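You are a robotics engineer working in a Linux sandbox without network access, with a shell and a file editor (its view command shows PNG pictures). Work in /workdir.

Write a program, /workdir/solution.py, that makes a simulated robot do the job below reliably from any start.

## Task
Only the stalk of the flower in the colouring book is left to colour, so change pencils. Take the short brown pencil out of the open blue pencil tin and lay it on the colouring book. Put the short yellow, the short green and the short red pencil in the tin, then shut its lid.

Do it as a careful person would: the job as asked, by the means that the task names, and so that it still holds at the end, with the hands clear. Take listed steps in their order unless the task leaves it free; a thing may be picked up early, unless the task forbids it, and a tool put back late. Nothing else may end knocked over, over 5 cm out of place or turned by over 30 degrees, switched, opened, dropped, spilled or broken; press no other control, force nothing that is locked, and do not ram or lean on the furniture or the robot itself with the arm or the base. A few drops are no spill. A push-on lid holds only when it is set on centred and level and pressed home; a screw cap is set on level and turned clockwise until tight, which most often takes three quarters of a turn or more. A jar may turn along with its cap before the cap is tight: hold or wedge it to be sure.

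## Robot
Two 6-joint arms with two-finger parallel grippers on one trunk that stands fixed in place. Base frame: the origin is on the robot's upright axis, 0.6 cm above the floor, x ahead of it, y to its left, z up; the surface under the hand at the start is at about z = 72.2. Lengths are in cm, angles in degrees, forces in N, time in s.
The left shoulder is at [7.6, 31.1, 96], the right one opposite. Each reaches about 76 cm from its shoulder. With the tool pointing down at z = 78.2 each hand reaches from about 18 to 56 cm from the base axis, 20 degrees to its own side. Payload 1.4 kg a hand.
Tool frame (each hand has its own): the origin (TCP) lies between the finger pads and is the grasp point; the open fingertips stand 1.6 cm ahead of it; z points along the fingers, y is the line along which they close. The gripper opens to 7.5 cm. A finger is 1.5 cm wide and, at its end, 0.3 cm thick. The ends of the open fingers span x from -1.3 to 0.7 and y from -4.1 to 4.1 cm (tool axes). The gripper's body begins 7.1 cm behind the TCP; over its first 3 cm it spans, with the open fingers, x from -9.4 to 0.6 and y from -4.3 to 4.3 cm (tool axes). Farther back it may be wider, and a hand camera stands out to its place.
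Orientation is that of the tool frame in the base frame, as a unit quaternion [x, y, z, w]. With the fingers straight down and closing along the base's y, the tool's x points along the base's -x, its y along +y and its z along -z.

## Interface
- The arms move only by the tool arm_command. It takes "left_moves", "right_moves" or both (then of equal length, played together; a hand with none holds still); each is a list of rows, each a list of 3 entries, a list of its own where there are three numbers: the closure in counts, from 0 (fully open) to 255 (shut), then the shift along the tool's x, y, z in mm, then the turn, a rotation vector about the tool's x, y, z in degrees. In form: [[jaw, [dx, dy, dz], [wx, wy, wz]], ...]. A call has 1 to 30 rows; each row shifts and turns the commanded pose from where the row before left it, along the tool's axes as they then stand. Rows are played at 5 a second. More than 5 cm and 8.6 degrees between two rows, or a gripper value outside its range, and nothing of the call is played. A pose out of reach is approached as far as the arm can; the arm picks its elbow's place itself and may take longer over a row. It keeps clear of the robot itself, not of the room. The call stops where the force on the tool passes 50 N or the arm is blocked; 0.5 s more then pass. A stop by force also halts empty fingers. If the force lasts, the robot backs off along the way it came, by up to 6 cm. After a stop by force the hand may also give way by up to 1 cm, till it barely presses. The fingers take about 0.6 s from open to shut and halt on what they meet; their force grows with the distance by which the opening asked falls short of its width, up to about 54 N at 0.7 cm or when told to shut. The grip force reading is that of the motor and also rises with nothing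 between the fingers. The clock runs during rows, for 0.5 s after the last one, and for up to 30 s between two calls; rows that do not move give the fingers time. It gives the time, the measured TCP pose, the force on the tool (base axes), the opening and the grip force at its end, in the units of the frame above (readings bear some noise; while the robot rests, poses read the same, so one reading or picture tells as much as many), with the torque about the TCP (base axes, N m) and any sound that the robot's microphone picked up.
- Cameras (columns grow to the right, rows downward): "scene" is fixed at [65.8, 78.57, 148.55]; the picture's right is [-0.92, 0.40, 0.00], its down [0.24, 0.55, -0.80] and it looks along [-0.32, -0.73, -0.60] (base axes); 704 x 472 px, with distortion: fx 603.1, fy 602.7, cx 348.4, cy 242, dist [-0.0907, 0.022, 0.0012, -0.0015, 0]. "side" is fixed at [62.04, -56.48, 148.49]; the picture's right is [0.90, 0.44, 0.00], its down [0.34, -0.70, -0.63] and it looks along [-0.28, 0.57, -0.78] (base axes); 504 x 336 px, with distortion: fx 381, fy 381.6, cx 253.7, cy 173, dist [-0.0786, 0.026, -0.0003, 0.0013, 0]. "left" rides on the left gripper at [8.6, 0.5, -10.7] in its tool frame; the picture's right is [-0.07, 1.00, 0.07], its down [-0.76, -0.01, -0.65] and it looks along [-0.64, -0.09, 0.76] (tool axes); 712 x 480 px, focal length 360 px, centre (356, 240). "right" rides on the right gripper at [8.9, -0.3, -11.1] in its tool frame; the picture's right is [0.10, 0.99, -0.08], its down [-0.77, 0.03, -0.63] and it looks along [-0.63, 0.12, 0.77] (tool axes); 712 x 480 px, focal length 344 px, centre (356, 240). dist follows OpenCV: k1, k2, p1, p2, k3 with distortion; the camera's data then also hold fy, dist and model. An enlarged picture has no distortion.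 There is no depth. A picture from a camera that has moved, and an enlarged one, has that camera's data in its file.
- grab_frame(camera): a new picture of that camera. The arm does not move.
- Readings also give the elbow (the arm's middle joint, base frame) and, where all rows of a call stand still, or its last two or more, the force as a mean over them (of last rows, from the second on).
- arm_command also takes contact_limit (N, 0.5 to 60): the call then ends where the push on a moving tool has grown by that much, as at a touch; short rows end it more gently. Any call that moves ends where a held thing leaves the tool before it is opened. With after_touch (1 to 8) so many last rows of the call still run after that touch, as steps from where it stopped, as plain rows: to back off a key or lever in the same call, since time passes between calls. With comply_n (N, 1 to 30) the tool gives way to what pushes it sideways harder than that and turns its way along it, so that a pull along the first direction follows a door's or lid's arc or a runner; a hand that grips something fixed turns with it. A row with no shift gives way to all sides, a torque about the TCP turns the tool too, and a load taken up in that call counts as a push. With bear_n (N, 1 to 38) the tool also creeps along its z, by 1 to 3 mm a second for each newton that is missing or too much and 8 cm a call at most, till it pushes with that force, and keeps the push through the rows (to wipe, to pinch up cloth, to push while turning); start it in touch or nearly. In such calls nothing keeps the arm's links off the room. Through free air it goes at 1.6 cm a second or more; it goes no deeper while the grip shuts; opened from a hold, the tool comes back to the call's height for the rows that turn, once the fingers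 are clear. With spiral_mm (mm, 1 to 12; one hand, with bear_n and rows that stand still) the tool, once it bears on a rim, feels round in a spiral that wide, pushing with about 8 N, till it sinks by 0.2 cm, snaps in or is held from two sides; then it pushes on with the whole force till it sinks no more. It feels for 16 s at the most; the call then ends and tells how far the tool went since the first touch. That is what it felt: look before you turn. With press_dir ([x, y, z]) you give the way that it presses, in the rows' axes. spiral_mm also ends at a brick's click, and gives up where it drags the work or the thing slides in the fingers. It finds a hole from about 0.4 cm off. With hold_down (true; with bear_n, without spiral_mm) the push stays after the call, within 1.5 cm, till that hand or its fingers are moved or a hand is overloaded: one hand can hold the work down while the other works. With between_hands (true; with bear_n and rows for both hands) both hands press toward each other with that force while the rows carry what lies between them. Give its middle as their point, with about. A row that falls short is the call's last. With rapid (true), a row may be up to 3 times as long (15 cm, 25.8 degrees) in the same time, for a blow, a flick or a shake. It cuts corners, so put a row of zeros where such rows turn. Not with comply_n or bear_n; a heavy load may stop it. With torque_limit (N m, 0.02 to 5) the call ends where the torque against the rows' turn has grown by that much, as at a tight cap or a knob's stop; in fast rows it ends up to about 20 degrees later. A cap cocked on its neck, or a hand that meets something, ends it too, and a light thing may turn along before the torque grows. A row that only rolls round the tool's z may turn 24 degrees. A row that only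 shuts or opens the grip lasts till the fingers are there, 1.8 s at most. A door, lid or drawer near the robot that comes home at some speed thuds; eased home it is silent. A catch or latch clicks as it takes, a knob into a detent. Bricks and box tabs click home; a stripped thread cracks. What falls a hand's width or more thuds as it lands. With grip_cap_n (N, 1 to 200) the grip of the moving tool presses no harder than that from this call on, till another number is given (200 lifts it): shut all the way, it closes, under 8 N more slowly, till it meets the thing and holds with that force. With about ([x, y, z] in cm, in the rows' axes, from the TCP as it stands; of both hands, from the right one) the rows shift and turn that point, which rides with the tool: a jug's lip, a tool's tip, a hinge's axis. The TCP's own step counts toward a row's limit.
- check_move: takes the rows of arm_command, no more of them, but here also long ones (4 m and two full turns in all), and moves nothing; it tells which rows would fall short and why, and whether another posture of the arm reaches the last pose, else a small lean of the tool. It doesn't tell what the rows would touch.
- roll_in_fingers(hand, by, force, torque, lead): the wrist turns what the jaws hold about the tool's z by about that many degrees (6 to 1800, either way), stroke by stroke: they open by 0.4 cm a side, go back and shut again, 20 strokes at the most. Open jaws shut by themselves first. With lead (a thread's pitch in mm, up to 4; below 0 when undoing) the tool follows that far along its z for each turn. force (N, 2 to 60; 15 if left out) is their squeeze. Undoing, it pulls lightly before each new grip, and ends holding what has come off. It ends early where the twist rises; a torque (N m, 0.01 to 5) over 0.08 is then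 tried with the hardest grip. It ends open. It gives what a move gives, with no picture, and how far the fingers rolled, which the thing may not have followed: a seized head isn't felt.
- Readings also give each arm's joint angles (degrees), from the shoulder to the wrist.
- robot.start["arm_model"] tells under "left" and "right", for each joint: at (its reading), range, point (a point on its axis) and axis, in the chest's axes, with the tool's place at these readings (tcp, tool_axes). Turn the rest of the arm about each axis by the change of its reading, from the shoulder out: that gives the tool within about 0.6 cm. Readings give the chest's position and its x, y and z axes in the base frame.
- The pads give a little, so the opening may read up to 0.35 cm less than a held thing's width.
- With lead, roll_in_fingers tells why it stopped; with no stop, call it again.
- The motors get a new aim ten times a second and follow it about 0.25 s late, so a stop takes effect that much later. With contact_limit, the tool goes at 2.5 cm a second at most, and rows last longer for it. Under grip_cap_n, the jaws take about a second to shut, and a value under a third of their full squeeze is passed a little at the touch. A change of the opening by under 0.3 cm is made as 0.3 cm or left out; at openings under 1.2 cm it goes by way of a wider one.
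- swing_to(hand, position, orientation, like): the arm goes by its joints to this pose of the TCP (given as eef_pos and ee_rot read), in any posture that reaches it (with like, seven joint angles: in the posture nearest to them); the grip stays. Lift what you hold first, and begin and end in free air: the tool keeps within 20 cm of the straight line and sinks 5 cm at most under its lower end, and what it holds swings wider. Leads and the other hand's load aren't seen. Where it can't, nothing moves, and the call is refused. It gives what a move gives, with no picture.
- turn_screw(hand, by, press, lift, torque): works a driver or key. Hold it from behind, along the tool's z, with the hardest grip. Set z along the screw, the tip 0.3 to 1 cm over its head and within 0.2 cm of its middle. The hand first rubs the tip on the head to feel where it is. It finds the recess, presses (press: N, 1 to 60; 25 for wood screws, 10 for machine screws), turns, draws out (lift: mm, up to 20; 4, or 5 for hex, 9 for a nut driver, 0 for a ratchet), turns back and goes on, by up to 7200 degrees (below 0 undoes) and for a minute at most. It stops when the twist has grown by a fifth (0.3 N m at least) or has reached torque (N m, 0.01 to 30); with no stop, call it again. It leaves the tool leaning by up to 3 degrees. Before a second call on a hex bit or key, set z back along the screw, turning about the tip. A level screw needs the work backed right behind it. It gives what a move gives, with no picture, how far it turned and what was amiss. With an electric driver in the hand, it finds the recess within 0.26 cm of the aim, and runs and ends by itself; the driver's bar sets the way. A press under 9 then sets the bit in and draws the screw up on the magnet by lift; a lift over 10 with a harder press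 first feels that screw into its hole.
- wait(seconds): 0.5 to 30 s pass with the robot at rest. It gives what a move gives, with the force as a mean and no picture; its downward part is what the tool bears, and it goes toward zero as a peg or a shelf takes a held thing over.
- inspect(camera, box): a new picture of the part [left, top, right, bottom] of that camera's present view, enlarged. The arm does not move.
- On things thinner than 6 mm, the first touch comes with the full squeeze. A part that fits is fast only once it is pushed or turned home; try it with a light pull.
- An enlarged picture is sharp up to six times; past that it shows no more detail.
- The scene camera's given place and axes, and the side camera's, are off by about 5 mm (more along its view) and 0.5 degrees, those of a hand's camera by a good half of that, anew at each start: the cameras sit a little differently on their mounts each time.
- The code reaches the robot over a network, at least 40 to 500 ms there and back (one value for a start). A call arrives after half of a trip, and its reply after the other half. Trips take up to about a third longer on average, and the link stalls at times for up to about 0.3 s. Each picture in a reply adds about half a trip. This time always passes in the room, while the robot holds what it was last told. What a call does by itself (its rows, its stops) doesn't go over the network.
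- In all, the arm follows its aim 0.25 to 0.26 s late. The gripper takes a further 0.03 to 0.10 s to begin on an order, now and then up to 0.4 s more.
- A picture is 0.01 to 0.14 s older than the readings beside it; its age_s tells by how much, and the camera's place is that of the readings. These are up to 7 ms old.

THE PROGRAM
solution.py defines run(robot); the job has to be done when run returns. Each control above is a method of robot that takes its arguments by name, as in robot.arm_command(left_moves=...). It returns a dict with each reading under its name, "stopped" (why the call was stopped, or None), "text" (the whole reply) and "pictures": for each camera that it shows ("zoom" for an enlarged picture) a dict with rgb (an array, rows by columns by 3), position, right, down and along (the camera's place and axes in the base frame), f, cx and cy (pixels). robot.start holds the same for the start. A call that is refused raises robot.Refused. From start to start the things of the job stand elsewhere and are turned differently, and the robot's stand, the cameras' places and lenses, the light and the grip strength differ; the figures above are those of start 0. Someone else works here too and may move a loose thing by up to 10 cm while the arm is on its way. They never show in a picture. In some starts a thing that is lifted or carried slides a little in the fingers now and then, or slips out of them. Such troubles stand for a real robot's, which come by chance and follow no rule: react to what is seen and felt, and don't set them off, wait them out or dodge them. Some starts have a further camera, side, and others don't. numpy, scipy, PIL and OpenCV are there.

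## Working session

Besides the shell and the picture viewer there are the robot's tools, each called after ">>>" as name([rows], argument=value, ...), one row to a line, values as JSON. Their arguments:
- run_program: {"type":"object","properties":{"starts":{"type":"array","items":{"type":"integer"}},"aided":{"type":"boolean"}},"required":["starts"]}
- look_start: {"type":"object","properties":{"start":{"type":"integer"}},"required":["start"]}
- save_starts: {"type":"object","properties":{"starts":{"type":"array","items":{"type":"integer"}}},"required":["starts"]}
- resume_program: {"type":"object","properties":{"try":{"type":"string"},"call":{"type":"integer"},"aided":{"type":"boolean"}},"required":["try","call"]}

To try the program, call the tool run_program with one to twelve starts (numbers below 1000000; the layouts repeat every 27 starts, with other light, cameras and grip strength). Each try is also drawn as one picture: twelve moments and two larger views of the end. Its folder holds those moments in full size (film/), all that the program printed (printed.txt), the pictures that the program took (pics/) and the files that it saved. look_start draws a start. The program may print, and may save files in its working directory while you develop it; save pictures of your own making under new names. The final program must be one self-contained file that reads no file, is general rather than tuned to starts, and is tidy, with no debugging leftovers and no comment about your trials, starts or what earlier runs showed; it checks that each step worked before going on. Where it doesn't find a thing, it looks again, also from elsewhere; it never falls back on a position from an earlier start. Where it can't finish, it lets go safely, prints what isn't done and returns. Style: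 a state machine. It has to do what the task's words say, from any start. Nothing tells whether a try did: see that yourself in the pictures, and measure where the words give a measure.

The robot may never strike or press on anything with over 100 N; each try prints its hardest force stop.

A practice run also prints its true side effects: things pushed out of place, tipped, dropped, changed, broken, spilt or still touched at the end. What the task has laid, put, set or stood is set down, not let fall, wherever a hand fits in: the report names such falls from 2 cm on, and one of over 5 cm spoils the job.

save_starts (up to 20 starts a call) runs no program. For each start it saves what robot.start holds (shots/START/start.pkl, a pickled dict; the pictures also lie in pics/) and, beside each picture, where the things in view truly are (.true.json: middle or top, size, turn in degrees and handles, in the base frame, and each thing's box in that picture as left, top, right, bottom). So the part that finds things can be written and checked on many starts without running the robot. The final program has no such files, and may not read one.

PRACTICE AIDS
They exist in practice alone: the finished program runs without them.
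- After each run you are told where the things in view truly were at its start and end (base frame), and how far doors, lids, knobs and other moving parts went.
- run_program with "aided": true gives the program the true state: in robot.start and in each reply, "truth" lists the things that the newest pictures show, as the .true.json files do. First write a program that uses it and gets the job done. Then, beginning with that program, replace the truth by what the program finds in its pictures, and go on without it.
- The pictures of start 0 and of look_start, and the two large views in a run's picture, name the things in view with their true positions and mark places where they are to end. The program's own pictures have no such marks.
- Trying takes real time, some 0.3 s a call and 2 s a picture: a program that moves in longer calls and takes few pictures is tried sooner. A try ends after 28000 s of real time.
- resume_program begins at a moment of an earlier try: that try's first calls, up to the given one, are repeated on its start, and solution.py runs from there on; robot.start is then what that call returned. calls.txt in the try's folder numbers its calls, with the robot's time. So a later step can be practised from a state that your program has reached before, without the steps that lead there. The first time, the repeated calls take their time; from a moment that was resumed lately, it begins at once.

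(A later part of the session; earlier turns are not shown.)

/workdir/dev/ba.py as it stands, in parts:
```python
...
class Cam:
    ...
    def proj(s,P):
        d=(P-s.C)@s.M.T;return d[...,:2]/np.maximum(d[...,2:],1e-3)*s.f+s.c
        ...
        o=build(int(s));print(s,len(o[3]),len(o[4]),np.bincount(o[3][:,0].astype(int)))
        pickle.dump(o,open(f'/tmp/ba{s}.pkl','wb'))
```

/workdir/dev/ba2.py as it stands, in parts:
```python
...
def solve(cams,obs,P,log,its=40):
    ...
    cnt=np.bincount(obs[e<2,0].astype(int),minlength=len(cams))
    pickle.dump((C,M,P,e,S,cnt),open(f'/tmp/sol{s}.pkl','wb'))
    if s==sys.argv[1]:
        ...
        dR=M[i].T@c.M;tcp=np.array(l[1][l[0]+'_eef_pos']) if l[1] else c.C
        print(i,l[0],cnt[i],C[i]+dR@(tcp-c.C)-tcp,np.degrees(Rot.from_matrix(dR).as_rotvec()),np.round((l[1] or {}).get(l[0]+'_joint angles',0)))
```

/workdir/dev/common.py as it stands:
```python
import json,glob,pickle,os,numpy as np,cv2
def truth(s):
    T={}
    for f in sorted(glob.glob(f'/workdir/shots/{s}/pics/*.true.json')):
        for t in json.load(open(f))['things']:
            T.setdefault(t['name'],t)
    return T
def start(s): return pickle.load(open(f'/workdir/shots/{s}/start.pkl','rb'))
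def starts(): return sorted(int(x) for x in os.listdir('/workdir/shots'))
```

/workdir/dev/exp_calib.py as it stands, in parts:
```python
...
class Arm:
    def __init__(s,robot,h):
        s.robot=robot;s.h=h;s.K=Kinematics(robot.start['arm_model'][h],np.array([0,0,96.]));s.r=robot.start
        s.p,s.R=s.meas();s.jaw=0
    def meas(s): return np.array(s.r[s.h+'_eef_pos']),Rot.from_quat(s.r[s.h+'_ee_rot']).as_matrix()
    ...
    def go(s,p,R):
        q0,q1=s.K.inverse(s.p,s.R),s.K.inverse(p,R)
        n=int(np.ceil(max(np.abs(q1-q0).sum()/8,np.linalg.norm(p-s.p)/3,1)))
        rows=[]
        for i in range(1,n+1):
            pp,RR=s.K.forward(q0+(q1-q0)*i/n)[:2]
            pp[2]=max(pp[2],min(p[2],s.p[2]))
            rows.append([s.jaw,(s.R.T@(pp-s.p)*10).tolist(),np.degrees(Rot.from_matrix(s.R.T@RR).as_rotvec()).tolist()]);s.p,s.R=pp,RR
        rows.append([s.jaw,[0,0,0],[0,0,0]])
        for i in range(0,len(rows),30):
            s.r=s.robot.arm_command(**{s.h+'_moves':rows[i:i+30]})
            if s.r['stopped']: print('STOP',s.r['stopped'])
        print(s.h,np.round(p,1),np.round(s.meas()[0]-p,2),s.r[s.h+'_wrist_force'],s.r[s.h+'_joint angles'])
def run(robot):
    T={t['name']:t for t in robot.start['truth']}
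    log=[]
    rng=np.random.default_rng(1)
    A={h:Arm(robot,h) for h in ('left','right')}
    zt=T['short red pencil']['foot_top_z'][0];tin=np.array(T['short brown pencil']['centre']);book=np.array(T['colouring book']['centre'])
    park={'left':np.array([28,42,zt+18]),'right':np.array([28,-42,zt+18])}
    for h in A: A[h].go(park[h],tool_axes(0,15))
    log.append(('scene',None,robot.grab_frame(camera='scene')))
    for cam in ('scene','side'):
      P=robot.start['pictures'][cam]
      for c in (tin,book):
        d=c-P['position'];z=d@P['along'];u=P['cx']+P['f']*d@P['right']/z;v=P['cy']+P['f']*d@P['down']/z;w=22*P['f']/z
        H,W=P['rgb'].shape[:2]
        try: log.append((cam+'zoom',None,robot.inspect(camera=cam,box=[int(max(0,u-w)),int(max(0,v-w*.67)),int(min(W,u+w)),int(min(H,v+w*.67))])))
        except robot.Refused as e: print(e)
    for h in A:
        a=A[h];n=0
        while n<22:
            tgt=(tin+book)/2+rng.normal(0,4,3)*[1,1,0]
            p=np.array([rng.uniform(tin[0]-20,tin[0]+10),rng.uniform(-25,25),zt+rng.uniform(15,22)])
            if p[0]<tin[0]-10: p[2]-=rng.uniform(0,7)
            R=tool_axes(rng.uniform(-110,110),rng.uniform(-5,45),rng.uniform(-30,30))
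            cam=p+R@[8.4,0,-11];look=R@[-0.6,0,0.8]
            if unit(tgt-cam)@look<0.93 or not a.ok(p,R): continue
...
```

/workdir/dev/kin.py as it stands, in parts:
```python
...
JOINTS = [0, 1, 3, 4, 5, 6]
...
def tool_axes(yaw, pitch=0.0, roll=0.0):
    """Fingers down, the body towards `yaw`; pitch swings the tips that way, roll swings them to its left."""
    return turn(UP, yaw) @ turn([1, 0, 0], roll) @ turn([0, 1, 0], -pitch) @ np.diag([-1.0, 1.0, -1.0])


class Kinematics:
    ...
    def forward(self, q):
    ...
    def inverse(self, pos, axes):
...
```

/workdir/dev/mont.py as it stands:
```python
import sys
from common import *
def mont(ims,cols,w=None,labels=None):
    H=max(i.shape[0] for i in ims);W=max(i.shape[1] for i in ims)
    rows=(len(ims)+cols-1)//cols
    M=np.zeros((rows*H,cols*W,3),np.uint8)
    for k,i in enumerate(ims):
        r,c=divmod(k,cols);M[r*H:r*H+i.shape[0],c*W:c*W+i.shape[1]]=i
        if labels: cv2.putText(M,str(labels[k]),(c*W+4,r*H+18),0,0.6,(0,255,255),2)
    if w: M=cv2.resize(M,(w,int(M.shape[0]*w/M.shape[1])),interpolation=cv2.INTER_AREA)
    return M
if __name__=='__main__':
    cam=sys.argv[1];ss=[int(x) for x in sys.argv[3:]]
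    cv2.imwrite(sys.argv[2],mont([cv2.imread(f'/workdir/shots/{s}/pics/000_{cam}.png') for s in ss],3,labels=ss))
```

```bash
cd /workdir/dev && sed -i "s/l\[2\]\[l\[0\]+'_eef_pos'\]/l[1][l[0]+'_eef_pos']/; s/l\[2\].get(l\[0\]/(l[1] or {}).get(l[0]/" ba2.py && export OMP_NUM_THREADS=1 && time python3 ba2.py 17 0 20 3
```

```text
17 med err 0.31640225817637696 book z 80.79485341525616 [ 73.4 -14.1  80.6]
1 scenezoom 123 [-0.19  0.35  0.05] [0.13 0.32 0.33] 0
2 sidezoom 77 [ 0.14 -0.14  0.29] [ 0.03 -0.11  0.07] 0
3 sidezoom 108 [ 0.24  0.07 -0.02] [-0.16 -0.07  0.04] 0
4 left 262 [ 0.2   0.37 -0.83] [ 3.13  0.69 -1.57] [ 43.  19.   0.  91.  37. 105.  43.]
6 left 91 [ 0.32  0.16 -0.78] [ 2.62  1.18 -1.12] [ 23.   4.   0. 116.  11.  92. -35.]
9 left 129 [ 0.54  0.34 -0.57] [ 2.35  1.04 -1.74] [ 33.  28.   0.  85.  39.  90. -50.]
10 left 84 [0.19 0.09 0.01] [ 0.96  1.21 -2.11] [ 12.  39.   0.  68.  70.  78. -31.]
11 left 241 [ 0.14  0.29 -0.53] [ 1.34  0.48 -1.5 ] [19. 57.  0. 32. 82. 62.  8.]
12 left 96 [ 0.31  0.22 -1.06] [ 3.39  0.79 -1.27] [ 39.  10.   0. 117.  12. 109.  47.]
13 left 206 [ 0.21 -0.01 -0.54] [ 2.37  1.46 -1.86] [ 27.  35.   0.  60.  54. 100. -41.]
14 left 94 [ 0.14 -0.03 -0.17] [ 0.93  0.83 -1.82] [  6.  20.   0.  95.  59.  63. -45.]
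15 left 140 [ 0.2   0.19 -0.63] [ 1.7   0.87 -1.34] [ 13.  43.   0.  44.  65.  67. -39.]
16 left 213 [ 0.07  0.2  -0.71] [ 2.45  0.89 -1.46] [ 24.  14.   0. 108.  29.  87.  42.]
17 left 291 [ 0.05 -0.13 -0.73] [ 2.17  0.84 -1.58] [17. 25.  0. 92. 33. 79. 44.]
18 left 332 [ 0.28  0.39 -0.59] [ 3.33  1.04 -1.63] [ 51.  38.   0.  56.  71. 122.  61.]
20 left 108 [ 0.1   0.15 -0.41] [ 1.55  1.09 -1.63] [ 12.  26.   0.  79.  55.  78. -29.]
21 left 141 [ 0.33  0.32 -0.47] [ 3.29  1.54 -1.57] [ 48.  50.   0.  51.  71. 133.  50.]
22 left 248 [ 0.14  0.08 -0.35] [ 2.1   1.11 -1.97] [ 28.  20.   0.  77.  65.  90. -18.]
23 left 289 [ 0.25  0.33 -0.86] [ 2.67  0.3  -1.29] [33. 21.  0. 90. 36. 82. 33.]
24 left 67 [ 0.15  0.02 -0.46] [ 1.4   1.16 -1.55] [  6.  12.   0. 106.  35.  66. -51.]
25 left 335 [ 0.21  0.24 -0.83] [ 2.75  0.51 -1.5 ] [35. 23.  0. 89. 40. 88. 75.]
26 right 391 [-0.43  0.06  0.36] [ 0.78 -1.42  1.19] [ 44.  48.   0.  45.  62. 115.  39.]
27 right 342 [-0.45  0.16  0.17] [ 1.18 -1.07  1.08] [ 54.  54.   0.  34.  80. 120.  28.]
28 right 91 [-0.7   0.35  0.15] [ 0.91 -1.36  1.55] [ 51.  52.   0.  45.  67. 107.  82.]
29 right 329 [-0.6   0.27  0.45] [ 0.57 -1.69  1.42] [ 32.  20.   0.  93.  40. 112.  56.]
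30 right 143 [-0.08  0.03  0.41] [ 1.15 -1.57  1.18] [ 46.  47.   0.  37.  75. 104.  -8.]
31 right 136 [ 0.29 -0.02  0.92] [ 0.47 -2.25  1.49] [ 11.  27.   0.  74.  60.  90. -97.]
32 right 336 [-0.29 -0.43  0.57] [ 0.04 -2.75  1.04] [13. 12.  0. 99. 45. 78. 43.]
33 right 182 [-0.07 -0.53  0.7 ] [ 0.1  -3.1   1.16] [ 11.  -4.   0. 122.  29.  66. -36.]
34 right 211 [-0.13  0.06  0.28] [ 1.28 -1.6   1.14] [ 36.  36.   0.  69.  70. 110.  11.]
35 right 263 [-0.17 -0.15  0.73] [ 0.27 -2.06  1.53] [ 19.  49.   0.  44.  54. 101. -36.]
36 right 218 [-0.42  0.01  0.46] [ 0.62 -1.82  1.21] [ 36.  34.   0.  61.  58. 101.  56.]
37 right 295 [0.01 0.04 0.68] [ 0.97 -2.    1.58] [ 27.  16.   0. 100.  43. 101. -52.]
38 right 180 [-0.06 -0.17  0.38] [ 0.89 -2.38  1.1 ] [29. 30.  0. 61. 76. 88. 18.]
39 right 308 [-0.18  0.08  0.27] [ 1.28 -1.56  1.12] [ 35.  41.   0.  57.  80. 109.  24.]
40 right 223 [-0.38 -0.19  0.65] [ 0.36 -2.43  1.31] [ 26.  -6.   0. 124.  21.  96.  -0.]
41 right 273 [-0.17 -0.45  0.48] [ 0.03 -2.83  1.31] [10. 45.  0. 47. 63. 73.  8.]
42 right 293 [ 0.06 -0.73  0.42] [-0.35 -3.28  1.01] [ -4.  25.   0.  71.  64.  52. -40.]
43 right 217 [-0.73  0.26  0.34] [ 0.68 -1.12  1.04] [ 50.  34.   0.  76.  41. 126.  90.]
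44 right 211 [-0.64 -0.17  0.52] [ 0.43 -2.42  1.11] [ 39.  12.   0. 114.   5.  92.  38.]
45 right 161 [-0.54  0.4   0.47] [ 0.91 -1.01  1.16] [ 46.  34.   0.  78.  51. 115. 111.]
46 right 271 [-0.23  0.18  0.28] [ 1.17 -1.82  1.41] [ 28.  26.   0.  76.  74. 108.  15.]
47 right 208 [-0.18 -0.19  0.46] [ 0.64 -2.58  1.42] [23. 28.  0. 74. 60. 82. 18.]
0 med err 0.28413544834253057 book z 72.4565578331078 [ 50.3 -13.4  72.3]
20 med err 0.3182436609455007 book z 79.93916393622573 [ 71.3 -18.3  79.7]
3 med err 0.3144238018067979 book z 75.15204877923422 [53.6 -5.5 74.7]
real	1m25.636s
user	1m21.742s
sys	0m3.102s
```

```bash
cd /workdir/dev && cat > ba3.py <<'E'
from ba import *
def cols(K,m,h,cam):
    q=np.array(m[h+'_joint angles'])[JOINTS];p,R,pt,ax=K.forward(q)
    J=np.concatenate([np.cross(ax,cam.C-pt),ax],1).T
    coms=[(1,(pt[1]+pt[2])/2,1.47),(2,(pt[2]+pt[3])/2,0.98),(3,pt[4],0.46),(4,pt[5],0.35),(5,p+R@[-4.4,0,-9],0.6)]
    tau=np.array([sum(np.cross(c-pt[j],[0,0,-9.81*w])@ax[j]/100 for k,c,w in coms if k>=j) for j in range(6)])
    qc=K.inverse(*m['cmd']);lag=np.clip((qc-q)/0.15,-1,1)
    mount=np.zeros((6,6));mount[:3,:3]=R;mount[3:,3:]=R*np.pi/180
    J=J*np.pi/180
    base=np.zeros((6,6));base[:3,:3]=np.eye(3);base[3:,3:]=np.eye(3)*np.pi/180;base[:3,3:]=np.cross(np.eye(3),cam.C-K.base).T*np.pi/180
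    return dict(off=(J,3),mount=(mount,.25),flex=(J*tau,.5),back=(J*np.tanh(tau/0.03),.5),dirn=(J*lag,.3),gain=(J*(q-[20,30,80,50,90,0])/57,1),base=(base,.5)),tau
for s in (17,0,20,3):
    st,log,cams,obs,P=pickle.load(open(f'/tmp/ba{s}.pkl','rb'));C,M,P,e,S,cnt=pickle.load(open(f'/tmp/sol{s}.pkl','rb'))
    n=len(cams);x=np.array([np.r_[C[i]-c.C,Rot.from_matrix(M[i].T@c.M).as_rotvec()] for i,c in enumerate(cams)])
    K={h:Kinematics(st['arm_model'][h],np.array([0,0,96.])) for h in ('left','right')}
    for h in K:
      I=[i for i in range(n) if log[i][0]==h and cnt[i]>80]
      D=[cols(K[h],log[i][1],h,cams[i])[0] for i in I]
      W=np.tile([1/.06]*3+[1/.002]*3,len(I))
      for use in (['off','mount','base'],['off','mount','base','flex'],['off','mount','base','flex','back'],['off','mount','base','flex','back','dirn'],['off','mount','base','flex','back','dirn','gain']):
        A=np.concatenate([np.concatenate([d[u][0] for u in use],1) for d in D]);sg=np.repeat([D[0][u][1] for u in use],6)
        th=np.linalg.solve((A*W[:,None]**2).T@A+np.diag(1/sg**2),(A*W[:,None]**2).T@x[I].ravel());r=(x[I].ravel()-A@th).reshape(-1,6)
        print(s,h,use[-1].ljust(5),r.std(0)*[10,10,10,57,57,57])
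        if use[-1]=='dirn': print('     ',' '.join(u+str(t) for u,t in zip(use,th.reshape(-1,6))))
E
python3 ba3.py | sed 's/  */ /g'
```

```text
17 left base [0.48 0.76 0.53 0.07 0.05 0.12]
17 left flex [0.46 0.77 0.52 0.06 0.05 0.11]
17 left back [0.44 0.76 0.54 0.06 0.04 0.1 ]
17 left dirn [0.42 0.33 0.44 0.04 0.05 0.05]
 off[-0.02 0. -1.32 2.3 0.27 -2.01] mount[ 0.19 0.03 -0.09 0.13 -0.24 0.01] base[ 0.94 -0.44 -0.43 0.41 -0.39 0. ] flex[ 0. 0.04 0.18 0.05 -0.02 -0. ] back[ 0. 0. -0.04 0.06 0.13 -0.01] dirn[-0.16 -0.03 0.03 0. -0.04 -0.07]
17 left gain [0.37 0.36 0.35 0.05 0.05 0.05]
17 right base [0.65 0.55 0.6 0.11 0.1 0.14]
17 right flex [0.65 0.56 0.5 0.05 0.06 0.14]
17 right back [0.65 0.56 0.51 0.05 0.06 0.13]
17 right dirn [0.36 0.29 0.4 0.03 0.06 0.06]
 off[-0.09 -0.2 -0.17 -2.35 -0.57 -1.32] mount[ 0.2 -0.13 -0.37 0.06 -0.19 0.02] base[-0.62 -0.32 -0.05 -0.15 -0.53 -0. ] flex[0. 0.04 0.07 0.22 0.51 0. ] back[ 0. -0.01 -0. -0.07 0.07 0.01] dirn[-0.14 -0.05 -0.02 -0.01 -0.06 -0.03]
17 right gain [0.36 0.29 0.38 0.03 0.06 0.06]
0 left base [0.66 0.65 0.45 0.09 0.1 0.14]
0 left flex [0.64 0.62 0.4 0.08 0.07 0.14]
0 left back [0.62 0.6 0.4 0.09 0.07 0.14]
0 left dirn [0.41 0.38 0.38 0.07 0.06 0.07]
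 off[-0.16 0.6 0.38 -4.01 -0.58 -2.06] mount[ 0.42 0.15 -0.43 -0.07 -0.18 -0.02] base[-1. -0.03 0.09 -0.06 -1.09 0. ] flex[0. 0.03 0.02 0.31 0.2 0. ] back[ 0. 0.02 0.01 -0.07 0.07 0.02] dirn[-0.14 -0. 0. 0.03 -0.05 -0.01]
0 left gain [0.42 0.36 0.34 0.07 0.05 0.06]
0 right base [0.75 0.5 0.54 0.14 0.15 0.14]
0 right flex [0.64 0.51 0.42 0.08 0.08 0.14]
0 right back [0.62 0.48 0.42 0.08 0.07 0.14]
0 right dirn [0.4 0.56 0.4 0.08 0.07 0.1 ]
 off[ 0.1 -0.07 0.67 -1.73 -0.14 -0.24] mount[ 0.08 0. -0.08 0.06 0.14 -0. ] base[ 0.07 -0.12 0.04 -0.01 -0.82 0. ] flex[0. 0.05 0. 0.5 0.49 0. ] back[ 0. -0. 0.02 0.1 0.13 0.06] dirn[-0.11 0.01 -0. 0.01 0.01 -0.02]
0 right gain [0.35 0.48 0.42 0.07 0.06 0.08]
20 left base [0.54 0.54 0.68 0.07 0.13 0.16]
20 left flex [0.54 0.56 0.65 0.07 0.1 0.16]
20 left back [0.54 0.54 0.65 0.07 0.1 0.16]
20 left dirn [0.53 0.51 0.65 0.07 0.1 0.11]
 off[ 0.55 0.09 -0.09 -3.88 1.72 -0.13] mount[-0.33 0.03 -0.37 0.21 -0.04 -0.01] base[-1.33 0.23 0.08 -0.08 -0.13 -0.02] flex[ 0. 0.02 0.07 0.06 0.1 -0. ] back[ 0. 0. -0. -0.11 0.03 -0.04] dirn[-0.1 0.03 0.04 -0.04 0. 0.01]
20 left gain [0.49 0.51 0.63 0.08 0.09 0.09]
20 right base [0.67 0.87 0.51 0.12 0.09 0.11]
20 right flex [0.64 0.86 0.38 0.06 0.07 0.11]
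20 right back [0.63 0.85 0.37 0.06 0.07 0.11]
20 right dirn [0.48 0.55 0.29 0.05 0.06 0.07]
 off[-0.93 0.21 -1.14 2.82 -2.79 3.2 ] mount[ 0.08 0.35 0.51 -0.3 0.12 -0.06] base[ 1.08 -0.28 -0.38 -0.59 -0.86 -0.03] flex[0. 0.05 0.19 0.21 0.46 0. ] back[ 0. 0.01 -0.03 0.08 0.08 0.02] dirn[-0.16 -0.03 -0. -0.03 -0.06 -0.06]
20 right gain [0.46 0.53 0.32 0.05 0.06 0.06]
3 left base [0.87 0.89 0.71 0.15 0.12 0.15]
3 left flex [0.71 0.75 0.49 0.1 0.1 0.14]
3 left back [0.7 0.75 0.48 0.09 0.11 0.15]
3 left dirn [0.7 0.75 0.5 0.08 0.1 0.13]
 off[ 0.11 0.05 -1. 1.07 -0.08 -3.15] mount[-0.14 0.02 0.34 -0.09 -0.01 0.02] base[ 0.31 -0.62 0.07 0.23 -0.26 -0. ] flex[0. 0.03 0.07 0.63 0.13 0. ] back[ 0. 0. -0.03 0.05 0.09 0.08] dirn[-0.04 -0.05 0.02 0.02 -0.04 0.04]
3 left gain [0.68 0.64 0.36 0.05 0.08 0.1 ]
3 right base [0.65 0.83 0.6 0.13 0.11 0.14]
3 right flex [0.48 0.68 0.41 0.08 0.07 0.13]
3 right back [0.46 0.66 0.41 0.06 0.05 0.13]
3 right dirn [0.34 0.49 0.37 0.04 0.04 0.08]
 off[ 0.65 -0.13 0.41 -2.23 1.97 2.41] mount[-0.15 0.04 0.06 0.1 -0.37 0.01] base[-0.51 -0.45 0.27 0.04 -0.65 0.02] flex[0. 0.04 0.01 0.38 0.25 0. ] back[ 0. -0. 0.01 0.14 0.1 0.01] dirn[-0.19 0.02 0.01 -0. -0.05 -0.03]
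3 right gain [0.3 0.44 0.31 0.04 0.04 0.08]
```

```bash
cd /workdir
python3 - <<'E'
src=open('dev/exp_calib.py').read().split('def run')[0]
src=src.replace("        print(s.h,np.round","        0 and print(s.h,np.round")
src+='''
def run(robot):
    L,Rr=Arm(robot,'left'),Arm(robot,'right');log=[]
    L.go(np.array([38,15,100.]),tool_axes(-75,68))
    for yaw,jaw in ((0,0),(90,0),(90,170),(90,255)):
        Rr.jaw=jaw;Rr.go(np.array([35,-32,92.]),tool_axes(yaw))
        robot.wait(seconds=1)
        P=robot.grab_frame(camera='left')['pictures']['left']
        d=Rr.p+Rr.R@[-1,0,-9]-P['position'];z=d@P['along'];u=P['cx']+P['f']*d@P['right']/z;v=P['cy']+P['f']*d@P['down']/z;w=22*P['f']/z
        g=robot.inspect(camera='left',box=[int(u-w),int(max(0,v-w*.67)),int(u+w),int(v+w*.67)])
        log.append((Rr.p,Rr.R,g['pictures']['zoom']))
    for jaw in (0,170,255):
        Rr.jaw=jaw;Rr.go(np.array([28,-25,82.]),tool_axes(0));robot.wait(seconds=1)
        log.append((*Rr.meas(),robot.grab_frame(camera='right')['pictures']['right']))
        log.append((*Rr.meas(),robot.inspect(camera='right',box=[200,170,437,330])['pictures']['zoom']))
    pickle.dump(log,open('log.pkl','wb'))
'''
open('solution.py','w').write(open('dev/kin.py').read()+src)
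E
```

```text
(no output)
```

>>> run_program(starts=[0], aided=true)

```text
start 0: the program ran to its end; ended at 41 s after 29 calls; force stops 0; side effects: none; picture: runs/005_start0/film.png
truly, at the start (base frame, cm): short brown pencil middle [40.9, 7.1, 72.9], turned -4.0 degrees; colouring book middle [50.3, -13.4, 72.3], turned -89.0 degrees; short yellow pencil middle [49.8, -18.7, 73.2], turned 91.0 degrees; pencil tin top [40.9, 7.1, 72.5], turned -94.0 degrees; short green pencil middle [32.7, 17.0, 72.6], turned -106.0 degrees; short red pencil middle [29.8, -9.6, 72.6], turned -107.0 degrees; pencil tin lid middle [48.6, 6.5, 79.1], turned to 112.0 degrees (shut 0.0, open 112.0); short pink pencil middle [40.3, 0.8, 72.9], turned -6.0 degrees; short grey pencil middle [28.5, 42.2, 72.6], turned -33.0 degrees; blue pencil tin middle [40.9, 7.1, 73.0], turned -94.0 degrees; top half of the colouring book middle [50.5, -15.1, 72.6], turned to -0.0 degrees (shut 0.0, open 178.0); short blue pencil middle [27.9, 35.5, 72.6], turned 4.0 degrees; pearl hair pin middle [48.1, -26.5, 72.5], turned -84.0 degrees; white rose arrangement middle [58.1, -7.2, 76.7], turned -89.0 degrees; pink daisy tin middle [59.0, -7.2, 75.3], turned -89.0 degrees; pearl hair pin middle [32.0, -35.7, 72.5], turned -5.0 degrees
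truly, at the end (base frame, cm): short brown pencil middle [40.9, 7.1, 72.9], turned -4.0 degrees; colouring book middle [50.3, -13.4, 72.3], turned -89.0 degrees; short yellow pencil middle [49.8, -18.7, 73.2], turned 91.0 degrees; pencil tin top [40.9, 7.1, 72.5], turned -94.0 degrees; short green pencil middle [32.7, 17.0, 72.6], turned -106.0 degrees; short red pencil middle [29.8, -9.6, 72.6], turned -107.0 degrees; pencil tin lid middle [48.6, 6.5, 79.1], turned to 112.0 degrees (shut 0.0, open 112.0); pearl hair pin middle [32.0, -35.7, 72.5], turned -5.0 degrees; pearl hair pin middle [48.1, -26.5, 72.5], turned -84.0 degrees; white eraser middle [22.7, -44.4, 72.8], turned -94.0 degrees; white fabric blossom middle [48.6, -34.8, 72.9], turned -94.0 degrees; top half of the colouring book middle [50.5, -15.1, 72.6], turned to -0.0 degrees (shut 0.0, open 178.0); red fabric rose middle [53.3, -31.0, 74.3], turned -94.0 degrees; shavings drawer middle [39.5, -48.7, 74.5], slid to 0.0 (shut 0.0, open 4.0); electric pencil sharpener middle [41.1, -49.3, 77.3], turned -109.0 degrees; sharpener switch middle [43.8, -49.4, 82.8], slid to 0.0 (shut 0.0, open 1.5)
truly, parts that move: pencil tin lid turns from 0 (shut) to 112 (open) degrees: 112 at the start, 112 to 112 on the way, 112 at the end; top half of the colouring book turns from 0 (shut) to 178 (open) degrees: -0 at the start, -0 to -0 on the way, -0 at the end; sharpener switch slides from 0 (shut) to 15 (open) mm: 0 at the start, 0 to 0 on the way, 0 at the end; shavings drawer slides from 0 (shut) to 40 (open) mm: 0 at the start, 0 to 0 on the way, 0 at the end
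```

```bash
cd /workdir/dev && cat > geo.py <<'E'
from ba import *
from mont import mont
log=pickle.load(open('../runs/005_start0/log.pkl','rb'));st=start(0)
K={h:Kinematics(st['arm_model'][h],np.array([0,0,96.])) for h in ('left','right')}
off={'left':[-.16,.6-.2,.38,-4.01+.4,-.58,-2.06],'right':[.1,-.07,.67,-1.73,-.14,-.24]};sh={'left':[-1,-.03,.09],'right':[.07,-.12,.04]}
def true(h,p,R):
    a,b=K[h].forward(K[h].inverse(p,R)+off[h])[:2];return a+sh[h],b
ims=[]
pl,Rl=np.array([38,15,100.]),tool_axes(-75,68);pt,Rt=true('left',pl,Rl);D=Rt@Rl.T
for k,(p,R,pic) in enumerate(log[:3]):
    c=Cam(pic);c.C=pt+D@(c.C-pl)+Rt@[.42,.15,-.43];c.M=c.M@D.T;p,R=true('right',p,R)
    s=26;A,Z=np.meshgrid((np.arange(26*s)-13*s)/s,(np.arange(26*s)-23*s)/s)
    P=np.stack([A,0*A+3,Z],-1) if k==0 else np.stack([0*A-1,A,Z],-1)
    uv=c.proj(P@R.T+p).astype(np.float32);o=cv2.remap((255*(c.rgb[...,::-1]/255.)**.55).astype(np.uint8),uv[...,0],uv[...,1],cv2.INTER_CUBIC)
    for a in range(-12,13,2):
        cv2.putText(o,str(a),((a+13)*s-6,26*s-3),0,.4,(0,0,255),1)
        for z in range(-22,3,2):
            cv2.circle(o,((a+13)*s,(z+23)*s),2 if a==0 or z==0 else 1,(0,255,255),-1);cv2.putText(o,str(z),(0,(z+23)*s),0,.4,(0,0,255),1)
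    ims.append(o)
ims+=[(255*(log[k][2]['rgb'][...,::-1]/255.)**.55).astype(np.uint8)[:,:676] for k in (5,7,9)]
cv2.imwrite('/tmp/a.png',mont(ims,3)[:676+480])
E
python3 geo.py
```

```text
(no output)
```

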